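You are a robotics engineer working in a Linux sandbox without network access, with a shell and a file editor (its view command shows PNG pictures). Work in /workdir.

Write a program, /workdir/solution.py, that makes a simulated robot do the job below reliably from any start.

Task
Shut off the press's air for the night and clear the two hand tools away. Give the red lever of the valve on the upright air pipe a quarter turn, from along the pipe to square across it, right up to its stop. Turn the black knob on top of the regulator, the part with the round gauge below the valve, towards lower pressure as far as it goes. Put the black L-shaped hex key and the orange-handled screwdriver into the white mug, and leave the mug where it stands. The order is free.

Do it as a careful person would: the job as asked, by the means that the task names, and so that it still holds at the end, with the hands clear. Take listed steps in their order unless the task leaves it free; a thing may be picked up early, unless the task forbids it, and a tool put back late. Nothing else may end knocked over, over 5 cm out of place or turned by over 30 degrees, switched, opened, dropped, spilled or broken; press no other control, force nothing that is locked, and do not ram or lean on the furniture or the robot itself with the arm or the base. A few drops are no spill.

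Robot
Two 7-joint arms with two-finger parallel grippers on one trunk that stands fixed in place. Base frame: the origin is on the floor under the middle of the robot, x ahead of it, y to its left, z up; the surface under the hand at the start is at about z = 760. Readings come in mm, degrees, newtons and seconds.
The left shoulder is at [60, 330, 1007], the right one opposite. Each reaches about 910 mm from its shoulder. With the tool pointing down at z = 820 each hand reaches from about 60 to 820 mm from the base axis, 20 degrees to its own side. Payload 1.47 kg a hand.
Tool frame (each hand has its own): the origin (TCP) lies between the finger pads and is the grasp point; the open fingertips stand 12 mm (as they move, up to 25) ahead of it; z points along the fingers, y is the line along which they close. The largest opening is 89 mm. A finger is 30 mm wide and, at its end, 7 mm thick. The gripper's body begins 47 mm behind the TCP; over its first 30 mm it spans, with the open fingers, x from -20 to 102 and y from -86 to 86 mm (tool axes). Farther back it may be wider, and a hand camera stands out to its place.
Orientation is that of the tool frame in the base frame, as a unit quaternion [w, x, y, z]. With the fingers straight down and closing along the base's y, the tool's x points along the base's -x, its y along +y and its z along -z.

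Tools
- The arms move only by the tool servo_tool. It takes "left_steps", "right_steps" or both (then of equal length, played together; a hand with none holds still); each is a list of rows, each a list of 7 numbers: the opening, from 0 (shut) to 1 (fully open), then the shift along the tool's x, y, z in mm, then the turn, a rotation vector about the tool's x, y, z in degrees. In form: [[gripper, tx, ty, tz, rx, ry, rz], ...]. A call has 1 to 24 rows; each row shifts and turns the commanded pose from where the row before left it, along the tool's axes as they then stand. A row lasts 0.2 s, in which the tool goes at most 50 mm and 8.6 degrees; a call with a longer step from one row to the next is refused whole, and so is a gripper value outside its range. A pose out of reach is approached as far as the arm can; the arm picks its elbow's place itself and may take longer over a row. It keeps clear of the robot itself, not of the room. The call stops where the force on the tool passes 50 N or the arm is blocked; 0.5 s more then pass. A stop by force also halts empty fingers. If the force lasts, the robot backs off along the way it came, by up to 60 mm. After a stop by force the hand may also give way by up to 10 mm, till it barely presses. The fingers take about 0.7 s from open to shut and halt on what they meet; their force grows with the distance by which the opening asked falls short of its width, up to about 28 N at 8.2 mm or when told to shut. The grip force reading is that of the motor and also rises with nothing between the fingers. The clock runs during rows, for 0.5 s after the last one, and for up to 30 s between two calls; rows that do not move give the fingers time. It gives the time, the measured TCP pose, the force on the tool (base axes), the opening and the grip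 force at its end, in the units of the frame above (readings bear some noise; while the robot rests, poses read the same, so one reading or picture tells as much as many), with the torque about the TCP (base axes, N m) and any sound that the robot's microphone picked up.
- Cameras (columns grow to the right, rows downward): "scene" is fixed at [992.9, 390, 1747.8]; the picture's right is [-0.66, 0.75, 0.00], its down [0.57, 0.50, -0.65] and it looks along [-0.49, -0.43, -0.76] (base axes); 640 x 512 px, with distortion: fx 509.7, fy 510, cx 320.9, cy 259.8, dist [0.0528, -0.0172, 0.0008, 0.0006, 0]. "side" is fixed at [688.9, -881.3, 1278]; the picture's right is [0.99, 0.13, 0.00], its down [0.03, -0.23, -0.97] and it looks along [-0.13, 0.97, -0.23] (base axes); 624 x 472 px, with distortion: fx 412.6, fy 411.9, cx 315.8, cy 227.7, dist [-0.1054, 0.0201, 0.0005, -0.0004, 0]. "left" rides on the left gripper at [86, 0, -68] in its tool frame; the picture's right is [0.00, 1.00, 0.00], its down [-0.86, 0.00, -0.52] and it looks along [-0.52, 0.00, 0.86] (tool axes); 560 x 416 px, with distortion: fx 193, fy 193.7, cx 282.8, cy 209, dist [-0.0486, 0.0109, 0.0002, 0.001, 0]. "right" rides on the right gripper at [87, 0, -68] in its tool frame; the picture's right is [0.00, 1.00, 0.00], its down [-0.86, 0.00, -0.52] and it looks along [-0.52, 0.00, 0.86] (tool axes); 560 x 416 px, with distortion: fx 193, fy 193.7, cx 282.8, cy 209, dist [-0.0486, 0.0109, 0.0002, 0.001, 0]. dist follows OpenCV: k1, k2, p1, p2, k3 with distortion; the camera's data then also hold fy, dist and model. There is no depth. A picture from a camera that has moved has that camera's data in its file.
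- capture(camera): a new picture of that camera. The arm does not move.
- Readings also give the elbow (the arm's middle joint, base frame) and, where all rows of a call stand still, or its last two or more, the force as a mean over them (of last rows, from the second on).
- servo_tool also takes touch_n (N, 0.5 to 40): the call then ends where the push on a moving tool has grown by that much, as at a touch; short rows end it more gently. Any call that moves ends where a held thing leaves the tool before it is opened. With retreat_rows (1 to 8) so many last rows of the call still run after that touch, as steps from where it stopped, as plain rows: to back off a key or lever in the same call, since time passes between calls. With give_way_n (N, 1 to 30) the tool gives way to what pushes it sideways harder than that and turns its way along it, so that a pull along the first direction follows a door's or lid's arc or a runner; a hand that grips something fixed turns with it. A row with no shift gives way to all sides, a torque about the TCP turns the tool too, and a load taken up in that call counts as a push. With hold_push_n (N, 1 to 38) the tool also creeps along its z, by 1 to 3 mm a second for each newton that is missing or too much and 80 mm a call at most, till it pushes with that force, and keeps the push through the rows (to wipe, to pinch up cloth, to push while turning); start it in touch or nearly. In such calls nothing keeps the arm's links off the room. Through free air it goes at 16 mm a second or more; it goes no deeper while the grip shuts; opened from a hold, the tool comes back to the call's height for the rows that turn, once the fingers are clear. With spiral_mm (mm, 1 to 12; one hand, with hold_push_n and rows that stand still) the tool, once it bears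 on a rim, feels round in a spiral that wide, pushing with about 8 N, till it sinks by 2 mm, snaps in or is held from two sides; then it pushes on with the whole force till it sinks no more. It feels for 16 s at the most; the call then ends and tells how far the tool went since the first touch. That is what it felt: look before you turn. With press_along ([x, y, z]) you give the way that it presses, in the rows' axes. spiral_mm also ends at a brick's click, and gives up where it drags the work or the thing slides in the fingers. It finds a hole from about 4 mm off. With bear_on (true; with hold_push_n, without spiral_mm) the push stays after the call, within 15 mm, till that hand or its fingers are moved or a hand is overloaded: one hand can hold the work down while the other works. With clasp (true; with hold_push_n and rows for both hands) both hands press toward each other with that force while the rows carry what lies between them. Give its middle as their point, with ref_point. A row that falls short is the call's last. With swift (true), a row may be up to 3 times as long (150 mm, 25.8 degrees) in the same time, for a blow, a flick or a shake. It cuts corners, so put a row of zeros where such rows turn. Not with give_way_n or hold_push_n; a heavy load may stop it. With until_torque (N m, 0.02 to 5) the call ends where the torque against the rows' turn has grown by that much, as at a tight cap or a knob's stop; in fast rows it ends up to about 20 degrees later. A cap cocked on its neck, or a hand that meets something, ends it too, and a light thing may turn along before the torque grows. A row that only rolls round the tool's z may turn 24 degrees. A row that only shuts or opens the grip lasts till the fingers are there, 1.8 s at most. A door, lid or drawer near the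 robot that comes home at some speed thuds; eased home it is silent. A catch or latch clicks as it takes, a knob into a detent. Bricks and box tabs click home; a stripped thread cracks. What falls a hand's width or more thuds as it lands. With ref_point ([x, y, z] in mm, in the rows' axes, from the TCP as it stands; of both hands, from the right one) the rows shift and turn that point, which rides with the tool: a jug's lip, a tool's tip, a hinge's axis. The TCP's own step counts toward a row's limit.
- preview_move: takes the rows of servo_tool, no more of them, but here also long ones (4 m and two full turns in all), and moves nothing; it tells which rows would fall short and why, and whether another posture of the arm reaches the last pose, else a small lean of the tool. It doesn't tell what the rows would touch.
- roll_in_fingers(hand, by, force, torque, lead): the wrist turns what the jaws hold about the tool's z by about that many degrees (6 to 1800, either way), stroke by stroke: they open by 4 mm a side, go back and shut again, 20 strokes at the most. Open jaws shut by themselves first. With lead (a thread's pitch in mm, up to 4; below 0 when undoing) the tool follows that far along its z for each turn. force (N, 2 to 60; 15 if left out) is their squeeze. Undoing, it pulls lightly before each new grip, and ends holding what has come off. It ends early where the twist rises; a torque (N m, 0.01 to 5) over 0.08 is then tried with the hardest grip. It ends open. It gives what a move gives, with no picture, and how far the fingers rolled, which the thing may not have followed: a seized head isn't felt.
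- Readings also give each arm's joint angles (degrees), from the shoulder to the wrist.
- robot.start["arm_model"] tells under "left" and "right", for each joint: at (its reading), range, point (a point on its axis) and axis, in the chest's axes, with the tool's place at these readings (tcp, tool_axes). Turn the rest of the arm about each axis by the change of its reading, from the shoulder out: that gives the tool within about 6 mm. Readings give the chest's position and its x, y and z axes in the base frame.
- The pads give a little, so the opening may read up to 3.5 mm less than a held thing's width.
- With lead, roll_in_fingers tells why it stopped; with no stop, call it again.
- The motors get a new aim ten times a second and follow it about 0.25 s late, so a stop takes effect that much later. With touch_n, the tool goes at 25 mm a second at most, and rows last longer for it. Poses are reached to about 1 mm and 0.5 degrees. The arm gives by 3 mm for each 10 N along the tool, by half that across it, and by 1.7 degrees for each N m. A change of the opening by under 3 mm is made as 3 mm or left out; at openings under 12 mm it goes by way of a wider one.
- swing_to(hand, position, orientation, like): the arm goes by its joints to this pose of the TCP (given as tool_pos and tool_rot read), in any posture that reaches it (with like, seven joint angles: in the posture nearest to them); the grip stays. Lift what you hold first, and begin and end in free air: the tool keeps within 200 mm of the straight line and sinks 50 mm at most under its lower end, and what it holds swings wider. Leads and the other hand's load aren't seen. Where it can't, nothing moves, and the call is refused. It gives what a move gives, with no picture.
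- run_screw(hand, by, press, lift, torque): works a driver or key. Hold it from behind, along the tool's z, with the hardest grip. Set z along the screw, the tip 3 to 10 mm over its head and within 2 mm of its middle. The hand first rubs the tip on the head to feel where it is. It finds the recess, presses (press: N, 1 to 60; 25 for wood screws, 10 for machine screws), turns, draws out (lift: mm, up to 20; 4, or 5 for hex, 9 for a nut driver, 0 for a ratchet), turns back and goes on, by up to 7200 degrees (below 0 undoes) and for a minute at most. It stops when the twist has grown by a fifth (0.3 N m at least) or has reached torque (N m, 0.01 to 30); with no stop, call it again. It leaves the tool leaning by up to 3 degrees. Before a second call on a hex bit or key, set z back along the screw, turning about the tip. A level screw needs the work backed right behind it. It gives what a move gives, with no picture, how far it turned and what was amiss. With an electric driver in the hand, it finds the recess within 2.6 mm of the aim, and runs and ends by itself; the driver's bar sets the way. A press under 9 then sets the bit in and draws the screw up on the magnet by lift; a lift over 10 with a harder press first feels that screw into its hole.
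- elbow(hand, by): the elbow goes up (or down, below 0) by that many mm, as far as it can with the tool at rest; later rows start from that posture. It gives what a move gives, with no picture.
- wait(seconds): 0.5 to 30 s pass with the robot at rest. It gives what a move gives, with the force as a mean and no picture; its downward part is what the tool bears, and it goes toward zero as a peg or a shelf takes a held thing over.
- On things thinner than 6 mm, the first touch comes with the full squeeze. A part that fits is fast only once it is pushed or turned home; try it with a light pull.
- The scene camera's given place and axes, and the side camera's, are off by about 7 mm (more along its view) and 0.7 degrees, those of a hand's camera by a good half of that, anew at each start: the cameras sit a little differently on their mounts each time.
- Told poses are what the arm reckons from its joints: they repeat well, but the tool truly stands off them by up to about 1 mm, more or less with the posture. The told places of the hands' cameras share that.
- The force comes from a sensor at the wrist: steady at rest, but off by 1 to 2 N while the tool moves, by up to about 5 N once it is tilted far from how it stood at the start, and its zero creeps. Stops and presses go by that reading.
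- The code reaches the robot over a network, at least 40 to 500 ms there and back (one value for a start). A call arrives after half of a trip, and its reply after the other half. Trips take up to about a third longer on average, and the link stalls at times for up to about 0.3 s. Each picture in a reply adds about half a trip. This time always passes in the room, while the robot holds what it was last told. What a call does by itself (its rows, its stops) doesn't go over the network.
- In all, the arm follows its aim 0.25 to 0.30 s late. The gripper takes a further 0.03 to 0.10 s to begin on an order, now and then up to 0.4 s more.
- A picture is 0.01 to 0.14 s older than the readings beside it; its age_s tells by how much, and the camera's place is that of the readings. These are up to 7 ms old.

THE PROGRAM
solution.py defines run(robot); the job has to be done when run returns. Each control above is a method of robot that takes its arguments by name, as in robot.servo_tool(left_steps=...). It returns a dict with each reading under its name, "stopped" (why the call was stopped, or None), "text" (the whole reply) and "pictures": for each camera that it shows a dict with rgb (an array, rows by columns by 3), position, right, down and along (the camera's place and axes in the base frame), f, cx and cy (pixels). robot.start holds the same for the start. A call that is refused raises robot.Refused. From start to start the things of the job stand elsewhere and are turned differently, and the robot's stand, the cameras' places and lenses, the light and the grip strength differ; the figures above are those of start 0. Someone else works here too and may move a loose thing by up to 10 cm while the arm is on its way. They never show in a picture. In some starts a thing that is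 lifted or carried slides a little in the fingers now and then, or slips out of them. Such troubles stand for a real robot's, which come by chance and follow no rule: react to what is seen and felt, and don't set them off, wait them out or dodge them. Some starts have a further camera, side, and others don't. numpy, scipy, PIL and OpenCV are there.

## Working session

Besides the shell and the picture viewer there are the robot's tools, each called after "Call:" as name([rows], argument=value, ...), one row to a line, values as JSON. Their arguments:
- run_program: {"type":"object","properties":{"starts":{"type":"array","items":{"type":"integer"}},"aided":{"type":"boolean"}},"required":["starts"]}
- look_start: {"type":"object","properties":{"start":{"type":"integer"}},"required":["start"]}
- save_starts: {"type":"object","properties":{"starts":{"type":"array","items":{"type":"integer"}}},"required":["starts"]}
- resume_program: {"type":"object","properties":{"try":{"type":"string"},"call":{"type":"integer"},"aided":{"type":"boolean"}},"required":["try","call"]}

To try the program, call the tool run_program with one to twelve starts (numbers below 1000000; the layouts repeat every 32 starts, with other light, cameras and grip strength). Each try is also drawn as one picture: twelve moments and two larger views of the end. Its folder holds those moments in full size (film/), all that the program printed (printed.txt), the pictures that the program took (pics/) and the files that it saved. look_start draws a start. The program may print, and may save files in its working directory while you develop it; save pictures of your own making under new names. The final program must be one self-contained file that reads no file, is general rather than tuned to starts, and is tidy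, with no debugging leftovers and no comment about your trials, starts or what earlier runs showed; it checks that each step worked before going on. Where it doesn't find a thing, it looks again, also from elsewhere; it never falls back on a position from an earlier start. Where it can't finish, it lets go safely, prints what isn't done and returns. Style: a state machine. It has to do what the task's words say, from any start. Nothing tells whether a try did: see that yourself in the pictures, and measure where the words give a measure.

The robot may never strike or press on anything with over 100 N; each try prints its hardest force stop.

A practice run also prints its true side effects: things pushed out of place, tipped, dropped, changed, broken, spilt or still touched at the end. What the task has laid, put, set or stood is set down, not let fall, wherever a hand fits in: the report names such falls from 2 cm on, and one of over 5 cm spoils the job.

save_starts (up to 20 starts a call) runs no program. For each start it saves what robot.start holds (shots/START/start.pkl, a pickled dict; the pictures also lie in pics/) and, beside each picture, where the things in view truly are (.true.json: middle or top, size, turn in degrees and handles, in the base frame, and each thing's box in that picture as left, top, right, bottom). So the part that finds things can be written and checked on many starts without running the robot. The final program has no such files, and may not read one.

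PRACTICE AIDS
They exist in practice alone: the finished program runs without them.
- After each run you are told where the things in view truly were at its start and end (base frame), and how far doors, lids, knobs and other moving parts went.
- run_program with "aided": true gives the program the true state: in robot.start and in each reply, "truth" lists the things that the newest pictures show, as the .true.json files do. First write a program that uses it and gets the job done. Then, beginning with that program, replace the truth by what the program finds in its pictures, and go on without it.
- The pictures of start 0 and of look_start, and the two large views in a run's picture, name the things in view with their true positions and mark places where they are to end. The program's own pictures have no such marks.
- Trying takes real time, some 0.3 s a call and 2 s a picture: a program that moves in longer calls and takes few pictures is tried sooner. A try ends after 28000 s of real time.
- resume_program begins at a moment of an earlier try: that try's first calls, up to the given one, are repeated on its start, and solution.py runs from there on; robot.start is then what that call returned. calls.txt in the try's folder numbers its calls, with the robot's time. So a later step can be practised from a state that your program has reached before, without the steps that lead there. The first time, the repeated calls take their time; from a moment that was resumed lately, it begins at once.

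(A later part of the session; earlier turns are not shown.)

View /workdir/v/h.png

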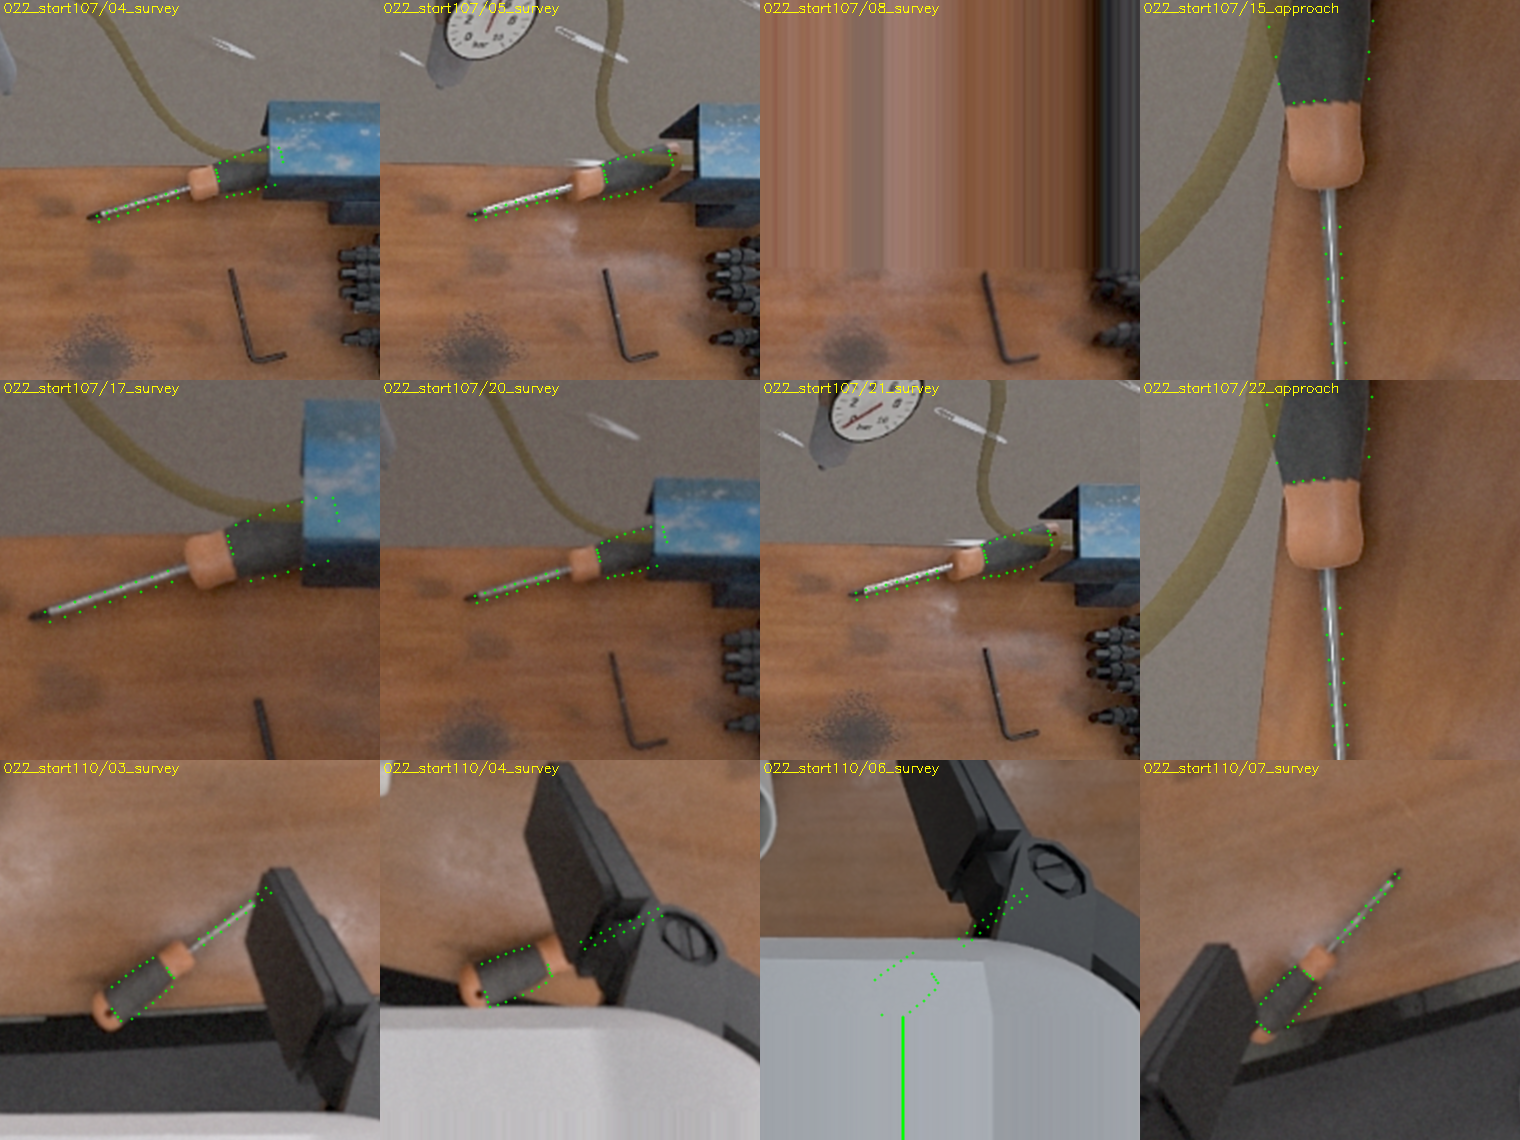

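```bash
cat /tmp/s1.txt /tmp/s2.txt | cut -c1-230
```

```text
  0 pipe [850.  50.] mug [491.  46.] k(712,143) d(581,-139): prop-l stow-r stow-r n=3 19s 
  1 pipe [850.  50.] mug [395. -95.] k(567,129) d(676,-200): fs-r(568,-177) prop-r stow-r stow-r n=4 12s 
  2 pipe [900. 200.] mug [344. 158.] k(793,77) d(669,43): fh-l(703,233) prop-l stow-r stow-l n=4 19s 
  3 pipe [850.  50.] mug [435. -10.] k(651,25) d(436,-329): prop-r stow-r stow-r n=3 7s 
  4 pipe [850.  50.] mug [326. -52.] k(528,-242) d(365,-251): prop-r stow-l stow-l n=3 17s 
  5 pipe [850.  50.] mug [ 368. -257.] k(642,-209) d(543,-183): prop-r stow-r stow-r n=3 10s 
  6 pipe [ 900. -100.] mug [425. -40.] k(689,-49) d(607,-231): prop-r stow-r stow-r n=3 7s 
  7 pipe [850.  50.] mug [358.  87.] k(623,144) d(554,-146): prop-l stow-r stow-l n=3 11s 
  8 pipe [900. 200.] mug [334. 223.] k(584,150) d(480,-130): prop-l stow-r stow-l n=3 23s 
  9 pipe [850.  50.] mug [ 303. -122.] k(493,-290) d(405,-403): prop-r stow-l stow-r n=3 6s 
 10 pipe [778. 495.] mug [320. 165.] k(661,155) d(470,186): prop-l stow-l stow-l n=3 14s 
 11 pipe [850. 250.] mug [284. 182.] k(686,-38) d(806,12): fs-l(596,165) prop-l stow-l stow-l n=4 12s 
 12 pipe [850. 250.] mug [301. 286.] k(750,51) d(449,-124): fh-l(540,204) prop-l stow-r stow-l n=4 16s 
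 13 pipe [850.  50.] mug [ 321. -166.] k(667,-14) d(499,-1): prop-r stow-r stow-l n=3 12s 
 14 pipe [850.  50.] mug [459.  83.] k(620,-136) d(275,-130): prop-r stow-l stow-l n=3 11s 
 15 pipe [850. 100.] mug [248.  44.] k(766,58) d(478,-95): fh-l(512,112) prop-l stow-l stow-r n=4 14s 
 16 pipe [850. 250.] mug [321. 294.] k(687,-65) d(496,209): fs-l(530,104) fs-l(475,9) prop-r stow-l stow-l n=5 21s 
 17 pipe [900. 300.] mug [449. 242.] k(891,148) d(629,216): fh-l(715,110) prop-l stow-l stow-l n=4 8s 
 18 pipe [900. 100.] mug [308.  59.] k(776,-180) d(421,-137): fh-r(521,-126) prop-r stow-r stow-l n=4 15s 
 19 pipe [850.  50.] mug [338. -30.] k(532,96) d(348,-307): prop-l stow-l stow-l n=3 9s 
 20 pipe [850. 250.] mug [413.  74.] k(355,229) d(471,-99): fs-l(527,72) prop-r stow-l stow-l n=4 15s 
 21 pipe [850.  50.] mug [ 359. -103.] k(778,21) d(531,-249): fh-r(568,-132) prop-l stow-r stow-r n=4 10s 
 22 pipe [850.  50.] mug [ 426. -153.] k(488,59) d(721,-166): fs-r(632,-231) prop-r stow-r stow-r n=4 27s 
 23 pipe [850.  50.] mug [397.  20.] k(647,168) d(748,-88): prop-l stow-r fs-r(572,-125) stow-l n=4 17s 
 24 pipe [850. 100.] mug [365. 131.] k(548,120) d(698,129): prop-l stow-l stow-l n=3 4s 
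 25 pipe [900.   0.] mug [332. -65.] k(635,-75) d(816,-189): fs-r(562,-243) prop-r stow-r stow-r n=4 9s 
 26 pipe [900. 200.] mug [408. 107.] k(618,-16) d(799,7): fs-l(589,160) prop-l stow-l stow-l n=4 10s 
 27 pipe [850.   0.] mug [379.  92.] k(408,-95) d(330,-255): prop-l stow-r stow-l n=3 13s 
 28 pipe [900. 200.] mug [452.  -5.] k(794,77) d(567,-54): fh-l(583,229) prop-l stow-r stow-r n=4 14s 
 29 pipe [850.  50.] mug [284. 100.] k(490,-29) d(389,-191): prop-r stow-r stow-l n=3 22s 
 30 pipe [850. 150.] mug [ 317. -134.] k(788,47) d(478,-9): fh-l(534,101) prop-l stow-l stow-l n=4 14s 
 31 pipe [850.  50.] mug [ 430. -269.] k(589,-309) d(723,-198): prop-r stow-r stow-r n=3 6s 
  0 pipe [850.  50.] mug [491.  46.] k(666,-82) d(613,-227): prop-r stow-r stow-r n=3 8s 
  1 pipe [850.  50.] mug [395. -95.] k(480,-262) d(722,-153): fs-r(614,-176) prop-r stow-r stow-r n=4 14s 
  2 pipe [900. 200.] mug [344. 158.] k(331,-74) d(449,-62): prop-l stow-l stow-l n=3 15s 
  3 pipe [850.  50.] mug [435. -10.] k(341,19) d(299,-244): fh-l(442,64) fh-l(552,64) fs-r(409,-244) fs-r(519,-244) prop-r stow-r stow-r n=7 29s 
  4 pipe [850.  50.] mug [326. -52.] k(495,48) d(560,108): prop-r stow-l stow-l n=3 14s 
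  5 pipe [850.  50.] mug [ 368. -257.] k(531,-11) d(483,-346): fs-r(603,-212) prop-r stow-r stow-r n=4 13s 
  6 pipe [ 900. -100.] mug [425. -40.] k(513,3) d(607,-338): fh-r(486,-255) fs-r(595,-229) prop-r stow-r stow-r n=5 18s 
  7 pipe [850.  50.] mug [358.  87.] k(253,65) d(378,-211): prop-l stow-l stow-r n=3 16s 
  8 pipe [900. 200.] mug [334. 223.] k(550,-22) d(749,241): prop-l stow-l stow-l n=3 3s 
  9 pipe [850.  50.] mug [ 303. -122.] k(693,10) d(746,-218): fh-l(439,64) fs-r(570,-181) prop-l stow-r stow-r n=5 14s 
 10 pipe [778. 495.] mug [320. 165.] k(612,366) d(518,26): prop-l stow-r stow-l n=3 23s 
 11 pipe [850. 250.] mug [284. 182.] k(266,-92) d(323,95): prop-r stow-r stow-r n=3 16s 
 12 pipe [850. 250.] mug [301. 286.] k(488,70) d(352,15): prop-r stow-l stow-l n=3 15s 
 13 pipe [850.  50.] mug [ 321. -166.] k(399,-329) d(743,83): fs-l(489,29) fs-r(381,52) fs-l(491,52) fs-l(383,29) fs-r(484,-15) prop-r stow-l stow-r n=8 27s 
 14 pipe [850.  50.] mug [459.  83.] k(740,-30) d(724,-179): fh-r(530,-183) fs-r(616,-202) prop-r stow-r stow-r n=5 27s 
 15 pipe [850. 100.] mug [248.  44.] k(447,-78) d(645,112): prop-r stow-l stow-l n=3 8s 
 16 pipe [850. 250.] mug [321. 294.] k(448,159) d(573,58): prop-l stow-r stow-r n=3 14s 
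 17 pipe [900. 300.] mug [449. 242.] k(544,204) d(510,-6): prop-l stow-r stow-r n=3 15s 
 18 pipe [900. 100.] mug [308.  59.] k(347,194) d(528,60): fs-r(516,-49) fs-r(550,-154) fs-r(495,-59) fs-r(440,-154) fs-r(514,-72) fs-r(425,-137) fs-r(498,-55) fs-r(532,-160) stow-r n=9 32s FAILED
 19 pipe [850.  50.] mug [338. -30.] k(695,-84) d(284,-205): prop-r stow-l stow-l n=3 10s 
 20 pipe [850. 250.] mug [413.  74.] k(306,353) d(548,47): fs-l(604,218) prop-r stow-l stow-l n=4 14s 
 21 pipe [850.  50.] mug [ 359. -103.] k(301,-36) d(695,-49): fh-l(465,37) fs-r(605,-205) prop-r stow-r stow-r n=5 24s 
 22 pipe [850.  50.] mug [ 426. -153.] k(622,-127) d(459,-264): fs-r(623,-191) fh-r(412,26) prop-r stow-r stow-r n=5 17s 
 23 pipe [850.  50.] mug [397.  20.] k(315,-24) d(646,-30): fh-r(370,-195) prop-r stow-r stow-l n=4 16s 
 24 pipe [850. 100.] mug [365. 131.] k(299,74) d(438,-105): fh-r(464,0) prop-r stow-r stow-l n=4 24s 
 25 pipe [900.   0.] mug [332. -65.] k(510,-419) d(392,-420): prop-r fh-r(565,-267) stow-r stow-r n=4 9s 
 26 pipe [900. 200.] mug [408. 107.] k(706,211) d(580,-96): prop-l stow-r stow-r n=3 24s 
 27 pipe [850.   0.] mug [379.  92.] k(363,-265) d(648,-254): prop-r stow-r stow-r n=3 15s 
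 28 pipe [900. 200.] mug [452.  -5.] k(799,284) d(318,-193): fh-l(545,230) fh-l(619,148) fh-l(530,213) fh-l(640,213) fh-l(532,190) fh-l(642,190) fh-l(534,213) fh-l(644,213) stow-l n=9 113s FAILED
 29 pipe [850.  50.] mug [284. 100.] k(474,-168) d(401,-302): prop-r stow-r stow-r n=3 13s 
 30 pipe [850. 150.] mug [ 317. -134.] k(436,-212) d(588,145): prop-l stow-l stow-l n=3 18s 
 31 pipe [850.  50.] mug [ 430. -269.] k(279,-276) d(519,-11): prop-l stow-l stow-l n=3 13s 
```

```bash
cd /workdir && ls && wc -l src/*.py && cat mk.sh && cat src/a_head.py src/b_arm.py
```

```text
__pycache__
aided
dev
exp
mk.sh
old
pics
runs
shots
solution.py
src
start0
sub.py
tab.py
v
   98 src/a_head.py
  127 src/b_arm.py
  150 src/c_world.py
  179 src/d_plan.py
  249 src/e_ways.py
  130 src/f_body.py
  202 src/g_sight.py
  120 src/h_find.py
  150 src/i_eyes.py
  307 src/j_job.py
 1712 total
#!/bin/bash
cd /workdir
if [ "$1" = dev ]; then cat src/*.py aided/z_log.py > solution.py; else cat src/*.py > solution.py; fi
python -m py_compile solution.py && wc -l solution.py
"""Shut off the press's air and put the hex key and the screwdriver into the mug.

Lengths are in mm and angles in degrees, in the base frame unless said otherwise.
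A pose is a pair (point, rotation matrix).
"""
import itertools
from collections import Counter
from dataclasses import dataclass, field, replace

import cv2
import numpy as np
from scipy import ndimage, optimize
from scipy.spatial.transform import Rotation

X, Y, Z = np.eye(3)
HANDS = ("left", "right")
BENCH = 760.0            # height of the bench top
WIDEST = 89.0            # largest opening of the fingers

# The air fitting, in its own frame: origin on the floor under the pipe, x from the
# lever towards the pipe, y away from the regulator.
PIVOT = np.array([-29.0, 0.0, 1125.0])
SLEEVE = (32.0, 101.0)   # the lever's red sleeve, from the pivot
SLEEVE_HALF = (4.0, 9.0)
KNOB = np.array([0.0, -95.0, 956.0])
KNOB_RADIUS, KNOB_HEIGHT = 16.5, 30.0
DIAL = np.array([-42.0, -95.0, 931.0])
DIAL_RADIUS = 21.5
NEEDLE_AT_ZERO = 134.0   # from straight up, towards y
BENCH_FRONT, BENCH_SIDE = -635.0, 153.0

MUG_INNER, MUG_OUTER = 36.0, 39.5
MUG_FLOOR, MUG_RIM = BENCH + 8, BENCH + 95


class Setback(Exception):
    """A step did not work out; the state machine decides what to try next."""


# ---------------------------------------------------------------- geometry

def unit(v):
    v = np.asarray(v, float)
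    return v / np.maximum(np.linalg.norm(v, axis=-1, keepdims=True), 1e-12)


def turn(axis, degrees):
    return Rotation.from_rotvec(unit(axis) * np.radians(degrees)).as_matrix()


def heading(degrees):
    return np.array([np.cos(np.radians(degrees)), np.sin(np.radians(degrees)), 0.0])


def bearing(v):
    return np.degrees(np.arctan2(v[1], v[0]))


def wrap(degrees):
    return (degrees + 180) % 360 - 180


def axes(z, x):
    """The rotation with this z axis, and its x axis as near to x as can be."""
    z = unit(z)
    x = unit(x - z * (x @ z))
    return np.column_stack([x, np.cross(z, x), z])


def aimed(yaw, pitch):
    """The tool pointing towards yaw and down by pitch, with its camera on top."""
    return turn(Z, yaw) @ turn(Y, pitch) @ axes(X, Z)


def rotvec(R):
    return Rotation.from_matrix(R).as_rotvec()


def into(pose, points):
    return (np.asarray(points, float) - pose[0]) @ pose[1]


def out_of(pose, points):
    return np.asarray(points, float) @ pose[1].T + pose[0]


def shifted(pose, by):
    return pose[0] + by, pose[1]


def backed(pose, by):
    return shifted(pose, -by * pose[1][:, 2])


def chain(first, last, count):
    return np.linspace(np.array(first, float), np.array(last, float), count)


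# ---------------------------------------------------------------- the robot's shape

# Balls that wrap the left arm stretched upward: link, place from the shoulder, radius.
LINK_BALLS = np.array([
    (1, 0, -78, 0, 52), (1, 0, -78, 55, 50), (1, 0, -75, 110, 52), (1, 0, -35, 130, 50),
    (1, 0, 0, 150, 48), (1, 0, 0, 195, 48), (2, 0, 0, 230, 47), (2, 25, -15, 270, 50),
    (2, 52, -28, 293, 52), (3, 52, 30, 293, 48), (3, 52, 70, 293, 47), (3, 15, 65, 340, 47),
    (3, -25, 45, 375, 47), (3, -25, 0, 385, 50), (3, -25, 0, 430, 47), (4, -25, 0, 475, 47),
    (4, -25, 25, 515, 38), (4, -25, 55, 555, 33), (4, -25, 65, 595, 32), (4, -25, 55, 635, 42),
    (5, -25, -15, 635, 47), (5, -25, 20, 635, 45), (5, -65, -10, 640, 50), (5, -101, 0, 620, 42),
    (5, -101, 0, 665, 45), (5, -101, 0, 705, 40)], float)
UPPER_ARM = int(np.sum(LINK_BALLS[:, 0] <= 2))
PALM_BALLS = np.array(
    [(x, y, -53, 8) for x in (-15, 15) for y in (-42, -21, 0, 21, 42)]
    + [(0, y, -69, 25) for y in (-28, 0, 28)]
    + [(0, y, -97, 31) for y in (-22, 22)] + [(0, y, -126, 37) for y in (-14, 14)]
    + [(0, 0, -155, 40), (-42, 0, -99, 28), (58, 0, -105, 14), (90, 0, -80, 25)], float)
CAMERA_AT = np.array([86.5, 0.0, -68.0])
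CAMERA_TILT = 31.2


def tip_reach(width):
    """How far the fingertips stand ahead of the TCP; they swing on a parallel linkage."""
    return np.sqrt(55.0 ** 2 - (width / 2 - 9) ** 2) - 30.0


def finger_balls(width):
    tip, inner = tip_reach(width), width / 2
    one = [(x, inner + 3.5, tip - 3.5, 3.5) for x in (-11.5, 0, 11.5)]
    one += [(x, inner + 6, tip - back, 6) for x in (-9, 9) for back in (14, 24, 34)]
    one += [(x, inner + 10, tip - 46, 11) for x in (-4, 4)]
    one += chain((0, inner + 20, tip - 48, 8), (0, 47 + 0.35 * width, -40 - 0.3 * width, 8), 3).tolist()
    one = np.array(one)
    return np.vstack([one, one * (1, -1, 1, 1)])


def tip_corners(width):
    return np.array([(x, y, tip_reach(width)) for x in (-15, 15) for y in (-width / 2 - 7, width / 2 + 7)])


class Arm:
    """Kinematics of one arm, for many postures at once."""

    def __init__(self, start, hand):
        model = start["arm_model"][hand]
        chest = (np.array(start["chest position"]), np.array(start["chest axes"]).T)
        self.limits = np.array(model["range"], float)
        self.mirror = 1.0 if hand == "left" else -1.0
        self._describe(out_of(chest, model["point"]), unit(model["axis"]) @ chest[1].T,
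                       out_of(chest, model["tcp"]), chest[1] @ np.array(model["tool_axes"]).T)
        tcp, R, points, lines, _ = self.forward(-np.array([model["at"]]))
        self._describe(points[0], lines[0], tcp[0], Rotation.from_matrix(R[0]).as_matrix())
        self.shoulder = self.points[0]
        self.link_points = self.shoulder + LINK_BALLS[:, 1:4] * (1, self.mirror, 1)
        self.parked = np.array([-35.0, -25.0, 0.0, 80.0, 0.0, 122.0, 0.0])

    def _describe(self, points, lines, tcp, R):
        self.points, self.lines, self.tcp, self.tool = points, lines, tcp, R
        self.skew = np.array([np.cross(np.eye(3), line) for line in lines])

    def forward(self, q):
        """The tool's pose, each joint's place and axis, and each link's displacement."""
        sin, cos = np.sin(np.radians(q))[..., None, None], np.cos(np.radians(q))[..., None, None]
        R, t = np.broadcast_to(np.eye(3), (len(q), 3, 3)), np.zeros((len(q), 3))
        points, lines, links = [], [], []
        for i, (point, line, skew) in enumerate(zip(self.points, self.lines, self.skew)):
            points.append(R @ point + t)
            lines.append(R @ line)
            R = R @ (np.eye(3) + sin[:, i] * skew + (1 - cos[:, i]) * (skew @ skew))
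            t = points[-1] - R @ point
            links.append((t, R))
        return R @ self.tcp + t, R @ self.tool, np.stack(points, 1), np.stack(lines, 1), links

    def pose(self, q):
        tcp, R = self.forward(np.array([q], float))[:2]
        return tcp[0], R[0]

    def settle(self, q, points, turns, rounds, damping):
        """Least joint motion towards the poses, as the servo does it; also what is still missing."""
        for left in range(rounds, -1, -1):
            tcp, R, places, lines, _ = self.forward(q)
            E = turns @ R.transpose(0, 2, 1)
            sine = np.stack([E[:, 2, 1] - E[:, 1, 2], E[:, 0, 2] - E[:, 2, 0], E[:, 1, 0] - E[:, 0, 1]], 1) / 2
            angle = np.arctan2(np.linalg.norm(sine, axis=1), (np.trace(E, axis1=1, axis2=2) - 1) / 2)
            error = np.hstack([(points - tcp) / 200, unit(sine) * angle[:, None]])
            if not left:
                return q, 200 * np.linalg.norm(error, axis=1)
            Jt = np.concatenate([np.cross(lines, tcp[:, None] - places) / 200, lines], 2)
            J = Jt.transpose(0, 2, 1)
            step = (Jt @ np.linalg.solve(J @ Jt + damping * np.eye(6), error[..., None]))[..., 0]
            step *= np.minimum(1, 0.5 / (np.abs(step).max(1, keepdims=True) + 1e-9))
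            q = np.clip(q + np.degrees(step), self.limits[:, 0], self.limits[:, 1])

    def reaches(self, points, turns):
        """Whether the wrist can be near enough to the shoulder for these poses."""
        offset = points - 247 * turns[..., 2] - self.shoulder
        along = (offset * turns[..., 2]).sum(-1)
        return np.hypot(along, np.sqrt((offset ** 2).sum(-1) - along ** 2) - 76) < 650

    def easy(self, q):
        """Whether the postures keep away from the joints' ends and from the stretched elbow."""
        low = np.maximum(self.limits[:, 0] + 14, (-161, -100, -161, 27, -161, -80, -161))
        high = np.minimum(self.limits[:, 1] - 14, (161, 100, 161, 158, 161, 150, 161))
        return np.all((q >= low) & (q <= high), axis=-1)

    def guesses(self, points, rng):
        """Random elbow-up postures that face the points."""
        count = len(points)
        offset = points - self.shoulder
        swivel = rng.normal(0, 30, count)
        facing = -self.mirror * np.degrees(np.arctan2(offset[:, 1], offset[:, 0]))
        return np.column_stack([facing - swivel, rng.uniform(5, 55, count), swivel, rng.uniform(60, 110, count),
                                rng.uniform(-130, 130, count), rng.uniform(-40, 90, count),
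                                rng.uniform(-130, 130, count)])

    def balls(self, q, in_tool):
        """Centres of the balls of the links, followed by those that ride with the tool."""
        tcp, R, _, _, links = self.forward(q)
        centres = [links[int(k)][1] @ point + links[int(k)][0] for k, point in zip(LINK_BALLS[:, 0], self.link_points)]
        return np.concatenate([np.stack(centres, 1), in_tool @ R.transpose(0, 2, 1) + tcp[:, None]], 1)

    def apart(self, a, b):
        """The farthest that any part from the elbow on lies from itself in two postures."""
        centres = self.balls(np.array([a, b], float), PALM_BALLS[:, :3])[:, UPPER_ARM:]
        return np.linalg.norm(centres[0] - centres[1], axis=1).max()
```

```bash
cd /workdir && cat src/j_job.py
```

```text
# ---------------------------------------------------------------- the job

@dataclass
class Step:
    """A planned piece of work."""
    state: object                # the state that carries it out
    work: object                 # makes the work for a hand from what is known
    part: HandTool = None        # what is taken, and how
    route: Route = None


@dataclass
class Retreat:
    """How a hand that is at work gets away if that work fails."""
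    hand: str
    opening: float
    way_back: tuple = ()         # the poses by which what it holds is set down again


class Job:
    """The state machine: each state is a method that gives the next state, or None at the end."""
    GOALS = {"knob": "the knob is not at its stop", "valve": "the valve's lever is not at its stop",
             KEY.name: "the hex key is not in the mug", DRIVER.name: "the screwdriver is not in the mug"}
    TRIES = {"knob": 4, "valve": 5, KEY.name: 24, DRIVER.name: 14}
    MOST_SETBACKS = 40

    def __init__(self, robot):
        self.world = World()
        self.planner = Planner(robot.start, self.world)
        self.body = Body(robot, self.planner)
        self.eyes = Eyes(robot, self.body, self.world)
        self.turned = set()
        self.tries, self.setbacks = Counter(), Counter()
        self.goal = self.step = self.retreat = None

    def run(self):
        state = self.locate
        while state:
            try:
                state = state()
            except Setback as setback:
                print(f"Setback in '{state.__name__}': {setback}.")
                self.setbacks[self.goal] += 1
                state = self.recover

    def open_goals(self):
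        return [goal for goal in self.GOALS if goal not in self.turned and goal not in self.world.in_mug]

    # ------------------------------------------------------------ states that look and decide

    def locate(self):
        return self.survey if self.eyes.locate_fitting() else self.finish

    def survey(self):
        self.eyes.survey()
        return self.choose

    def choose(self):
        """Plan the next step of the first goal that is open and has tries left.

        The knob comes first, while the gauge still follows it, and the key needs the screwdriver as a prop.
        """
        self.goal = next((goal for goal in self.open_goals() if self.tries[goal] < self.TRIES[goal]), None)
        if self.goal is None:
            return self.finish
        self.tries[self.goal] += 1
        self.planner.whim = np.clip(0.5 * self.setbacks[self.goal] - 0.5, 0, 1.5)
        for step in self.steps(self.goal):
            step.route = step.route or self.body.best_route(step.work)
            if step.route:
                self.step = step
                return self.approach
        self.tries[self.goal] += self.TRIES[self.goal] // 5
        return self.survey

    def steps(self, goal):
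        """The steps that lead towards a goal, best first."""
        world = self.world
        if goal == "knob":
            yield Step(self.turn_knob, lambda hand: knob_work(world.fitting))
        elif goal == "valve":
            yield Step(self.push_lever, lambda hand: lever_work(world.fitting, world.lever))
        elif world.mug is None or goal not in world.on_bench:
            return
        elif goal == DRIVER.name:
            yield self.stowing(DRIVER)
            yield from self.fetching(DRIVER)
        elif slope(world.on_bench[goal]) >= PROPPED:
            yield self.stowing(RAISED_KEY)
            yield from self.fetching(KEY, DRIVER)
        elif DRIVER.name in world.on_bench and self.body.best_route(pinch_work(world.on_bench[goal])):
            yield from self.propping()
            yield from self.fetching(DRIVER, KEY)
            yield self.stowing(KEY)
        else:
            if DRIVER.name not in world.on_bench:
                yield self.stowing(KEY)
            yield from self.fetching(KEY, DRIVER)

    def stowing(self, part):
        return Step(self.stow, lambda hand: pick_work(part, self.world.on_bench[part.name], self.world), part)

    def fetching(self, *tools):
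        for tool, lift in itertools.product(tools, (1, 45)):
            if tool.name in self.world.on_bench:
                yield Step(self.slide, lambda hand, tool=tool, lift=lift: fetch_work(
                    tool, self.world, self.planner.arms[hand].shoulder, lift), KEY if tool is KEY else SHAFT)

    def propping(self):
        """Ways to lean the key on the screwdriver's shaft so that the fingers can then reach round it."""
        world = self.world
        for lift in (1, 24):
            steps = [Step(self.slide, lambda hand, which=which, lift=lift: prop_work(world, which, lift), KEY)
                     for which in LEANINGS]
            for step in steps:
                step.route = self.body.best_route(step.work)
            for step in sorted((step for step in steps if step.route), key=lambda step: step.route.cost):
                flat, world.on_bench[KEY.name] = world.on_bench[KEY.name], step.route.option.detail
                can_follow = self.body.best_route(self.stowing(RAISED_KEY).work)
                world.on_bench[KEY.name] = flat
                if can_follow:
                    yield step

    def approach(self):
        """Stand off, look at the work from there, and plan it afresh."""
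        step, world = self.step, self.world
        hand = step.route.hand
        self.body.begin(step.route, WIDEST)
        if step.part is None:
            angle = self.eyes.pointer(hand, LEVER_OUTLINE, PIVOT)
            if self.goal == "valve" and angle is None:
                raise Setback("the lever can't be made out")
            if self.goal == "valve":
                world.lever = float(np.clip(angle, 0, 88))
        else:
            before = load_of(step.part, world.on_bench[step.part.name])
            if not self.see_tools(hand, step.part.name):
                raise Setback(f"the {step.part.name} is not where it was")
            if np.abs(load_of(step.part, world.on_bench[step.part.name]) - before).max() > 10:
                return self.choose
        step.route = self.body.route_from_here(hand, step.work(hand))
        return step.state if step.route else self.choose

    def see_tools(self, hand, needed):
        """Look at the tools on the bench from where the hand is; tells whether the needed one was found."""
        view = self.eyes.view(hand)
        return needed in [name for name in (DRIVER.name, KEY.name)
                          if name in self.world.on_bench and self.eyes.confirm(name, view)]

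    # ------------------------------------------------------------ states that work

    def turn_knob(self):
        """Turn the knob anticlockwise, stroke by stroke, till it stops twice running; then read the gauge."""
        body, hand, option = self.body, self.step.route.hand, self.step.route.option
        (stand_off, first, middle, last), (stroke, ahead) = option.poses, option.detail
        self.reach_in(hand, KNOB_OPENING, stand_off, first, 45)
        up, rows = Z @ first[1], int(np.ceil(stroke / 3))
        torque = 0.3 + 0.15 * min(self.setbacks["knob"], 2)
        stops = total = 0
        while stops < 2:
            if abs(body.grip(hand, 0) - 2 * KNOB_RADIUS) > 5:
                raise Setback("the fingers did not close on the knob")
            if total > 720:
                raise Setback("the knob does not come to a stop")
            before, body.aim[hand] = body.pose(hand)[1], last
            stopped = body.servo(hand, [(0, 0, 0, *(up * stroke / rows))] * rows,
                                 ref_point=[0, 0, ahead], until_torque=torque)
            went = np.degrees(rotvec(body.pose(hand)[1] @ before.T)[2])
            total, stops = total + max(went, 3), stops + 1 if stopped else 0
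            if stopped:
                body.servo(hand, [(0, 0, 0, *(up * 3))] * 2, ref_point=[0, 0, ahead])
                body.aim[hand] = body.pose(hand)
            body.grip(hand, KNOB_OPENING)
            body.go(hand, *([middle, first] if went > stroke / 2 else [first]))
        self.leave(hand, stand_off)
        needle = self.eyes.pointer(hand, NEEDLE_OUTLINE, DIAL)
        if needle is not None and abs(wrap(needle - NEEDLE_AT_ZERO)) > 12:
            raise Setback("the gauge still shows pressure")
        self.turned.add("knob")
        return self.choose

    def push_lever(self):
        """Push the lever round with the shut fingers till it goes no farther; then look at it."""
        body, world, hand, option = self.body, self.world, self.step.route.hand, self.step.route.option
        push = option.detail
        self.reach_in(hand, 0, *option.poses[:2], 25)
        lag = np.zeros(3)
        for _ in range(30):
            before = world.lever
            goal = before + (12 if 8 < before < 76 else 5.5)
            R = lever_pose(world.fitting, goal)[1]
            stopped = body.follow(hand, [shifted(push.pose(goal)[0], R @ lag)], 25)
            world.lever = push.angle(body.pose(hand)[0])
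            lag = (body.aim[hand][0] - body.pose(hand)[0]) @ R
            if stopped or world.lever > 100 or (world.lever > 80 and world.lever - before < 1.5):
                break
        eased = shifted(body.pose(hand), -7 * R[:, 1])
        self.leave(hand, eased, backed(eased, 90))
        angle = self.eyes.pointer(hand, LEVER_OUTLINE, PIVOT)
        if angle is None or angle < 87:
            raise Setback("the lever is not seen square across the pipe")
        world.lever = 90.0
        self.turned.add("valve")
        return self.choose

    def slide(self):
        """Pinch a tool and take it over the bench to a handier place, or the key onto the screwdriver's shaft."""
        body, hand, part, option = self.body, self.step.route.hand, self.step.part, self.step.route.option
        stand_off, grip, *way, away = option.poses
        self.take(hand, part, stand_off, grip)
        rise = (body.pose(hand)[0] - grip[0]) * Z
        try:
            self.carry(hand, [shifted(pose, rise) for pose in way], 14)
        finally:
            self.eyes.last_places[part.name] += (body.pose(hand)[0] - grip[0]) * (1, 1, 0)
        body.grip(hand, part.release)
        self.leave(hand, away)
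        if not self.see_tools(hand, part.name):
            return self.survey
        if abs(slope(self.world.on_bench[part.name]) - slope(option.detail)) > PROPPED:
            raise Setback("the hex key does not lie on the shaft")
        return self.choose

    def stow(self):
        """Take a tool, stand it in the mug, and look whether it is there."""
        body, hand, part = self.body, self.step.route.hand, self.step.part
        stand_off, grip, lifted, over, inside, away = self.step.route.option.poses
        self.take(hand, part, stand_off, grip)
        self.carry(hand, [lifted], 20)
        self.retreat.way_back = (lifted, shifted(grip, 25 * Z), grip)
        self.carry(hand, [over], 25)
        self.retreat.way_back = (over, *self.retreat.way_back)
        body.follow(hand, [inside], touch_n=3)
        if body.width(hand) > 2 and np.linalg.norm(body.pose(hand)[0] - inside[0]) > 20:
            raise Setback(f"the {part.name} met something on its way into the mug")
        self.retreat.way_back = ()
        body.grip(hand, part.release)
        self.leave(hand, away, pace=20)
        self.world.in_mug[part.name] = (np.zeros(3), (MUG_RIM - MUG_FLOOR) * Z)
        if not self.eyes.look_into_mug() or part.name not in self.world.in_mug:
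            raise Setback(f"the {part.name} is not seen in the mug")
        del self.world.on_bench[part.name]
        return self.choose

    def recover(self):
        """Set down what is held, let go and back off."""
        body, retreat, self.retreat = self.body, self.retreat, None
        if retreat:
            hand = retreat.hand
            if retreat.way_back and body.width(hand) > 2:
                body.follow(hand, retreat.way_back[:-1], 20) or body.follow(hand, retreat.way_back[-1:], touch_n=4)
            body.grip(hand, retreat.opening)
            body.follow(hand, [backed(body.pose(hand), 80)], 20)
        if self.setbacks.total() >= self.MOST_SETBACKS:
            return self.finish
        if self.world.fitting is None:
            return self.locate
        return self.choose if self.goal in ("knob", "valve") else self.survey

    def finish(self):
        for hand in HANDS:
            try:
                self.body.park(hand)
            except Setback as setback:
                print(f"The {hand} arm stays where it is: {setback}.")
        left = [self.GOALS[goal] for goal in self.open_goals()]
        print(f"Not done: {'; '.join(left)}." if left else "Done.")

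    # ------------------------------------------------------------ moves that the states share

    def reach_in(self, hand, opening, stand_off, goal, feel):
        """Go in to the goal, feeling the way over the last part."""
        self.body.grip(hand, opening)
        self.retreat = Retreat(hand, opening)
        self.body.go(hand, stand_off, backed(goal, feel))
        self.body.follow(hand, [goal], touch_n=5)
        if np.linalg.norm(self.body.pose(hand)[0] - goal[0]) > 6:
            raise Setback("the fingers met something on their way in")

    def take(self, hand, part, stand_off, grip):
        """Close the fingers on a tool; round a thin one they first bear lightly on the bench."""
        body = self.body
        if part.tip_clearance:
            self.reach_in(hand, part.opening, stand_off, grip, 36)
        else:
            self.reach_in(hand, part.opening, stand_off, shifted(grip, 4 * Z), 32)
            body.follow(hand, [shifted(grip, -4 * Z)], 3, touch_n=4)
            body.follow(hand, [shifted(body.aim[hand], -4.5 * Z)], 4)
        if not 0.7 * part.thickness < body.grip(hand, 0) < 1.3 * part.thickness + 3:
            raise Setback(f"the fingers did not close on the {part.name}")

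    def carry(self, hand, poses, pace):
        stopped = self.body.follow(hand, poses, pace)
        if self.body.width(hand) < 2:
            raise Setback(f"the {self.step.part.name} slipped out of the fingers")
        if stopped:
            raise Setback(f"the {self.step.part.name} was stopped on its way ({stopped})")

    def leave(self, hand, *poses, pace=36.0):
        self.body.go(hand, *poses, pace=pace)
        self.retreat = None


def run(robot):
    Job(robot).run()
```

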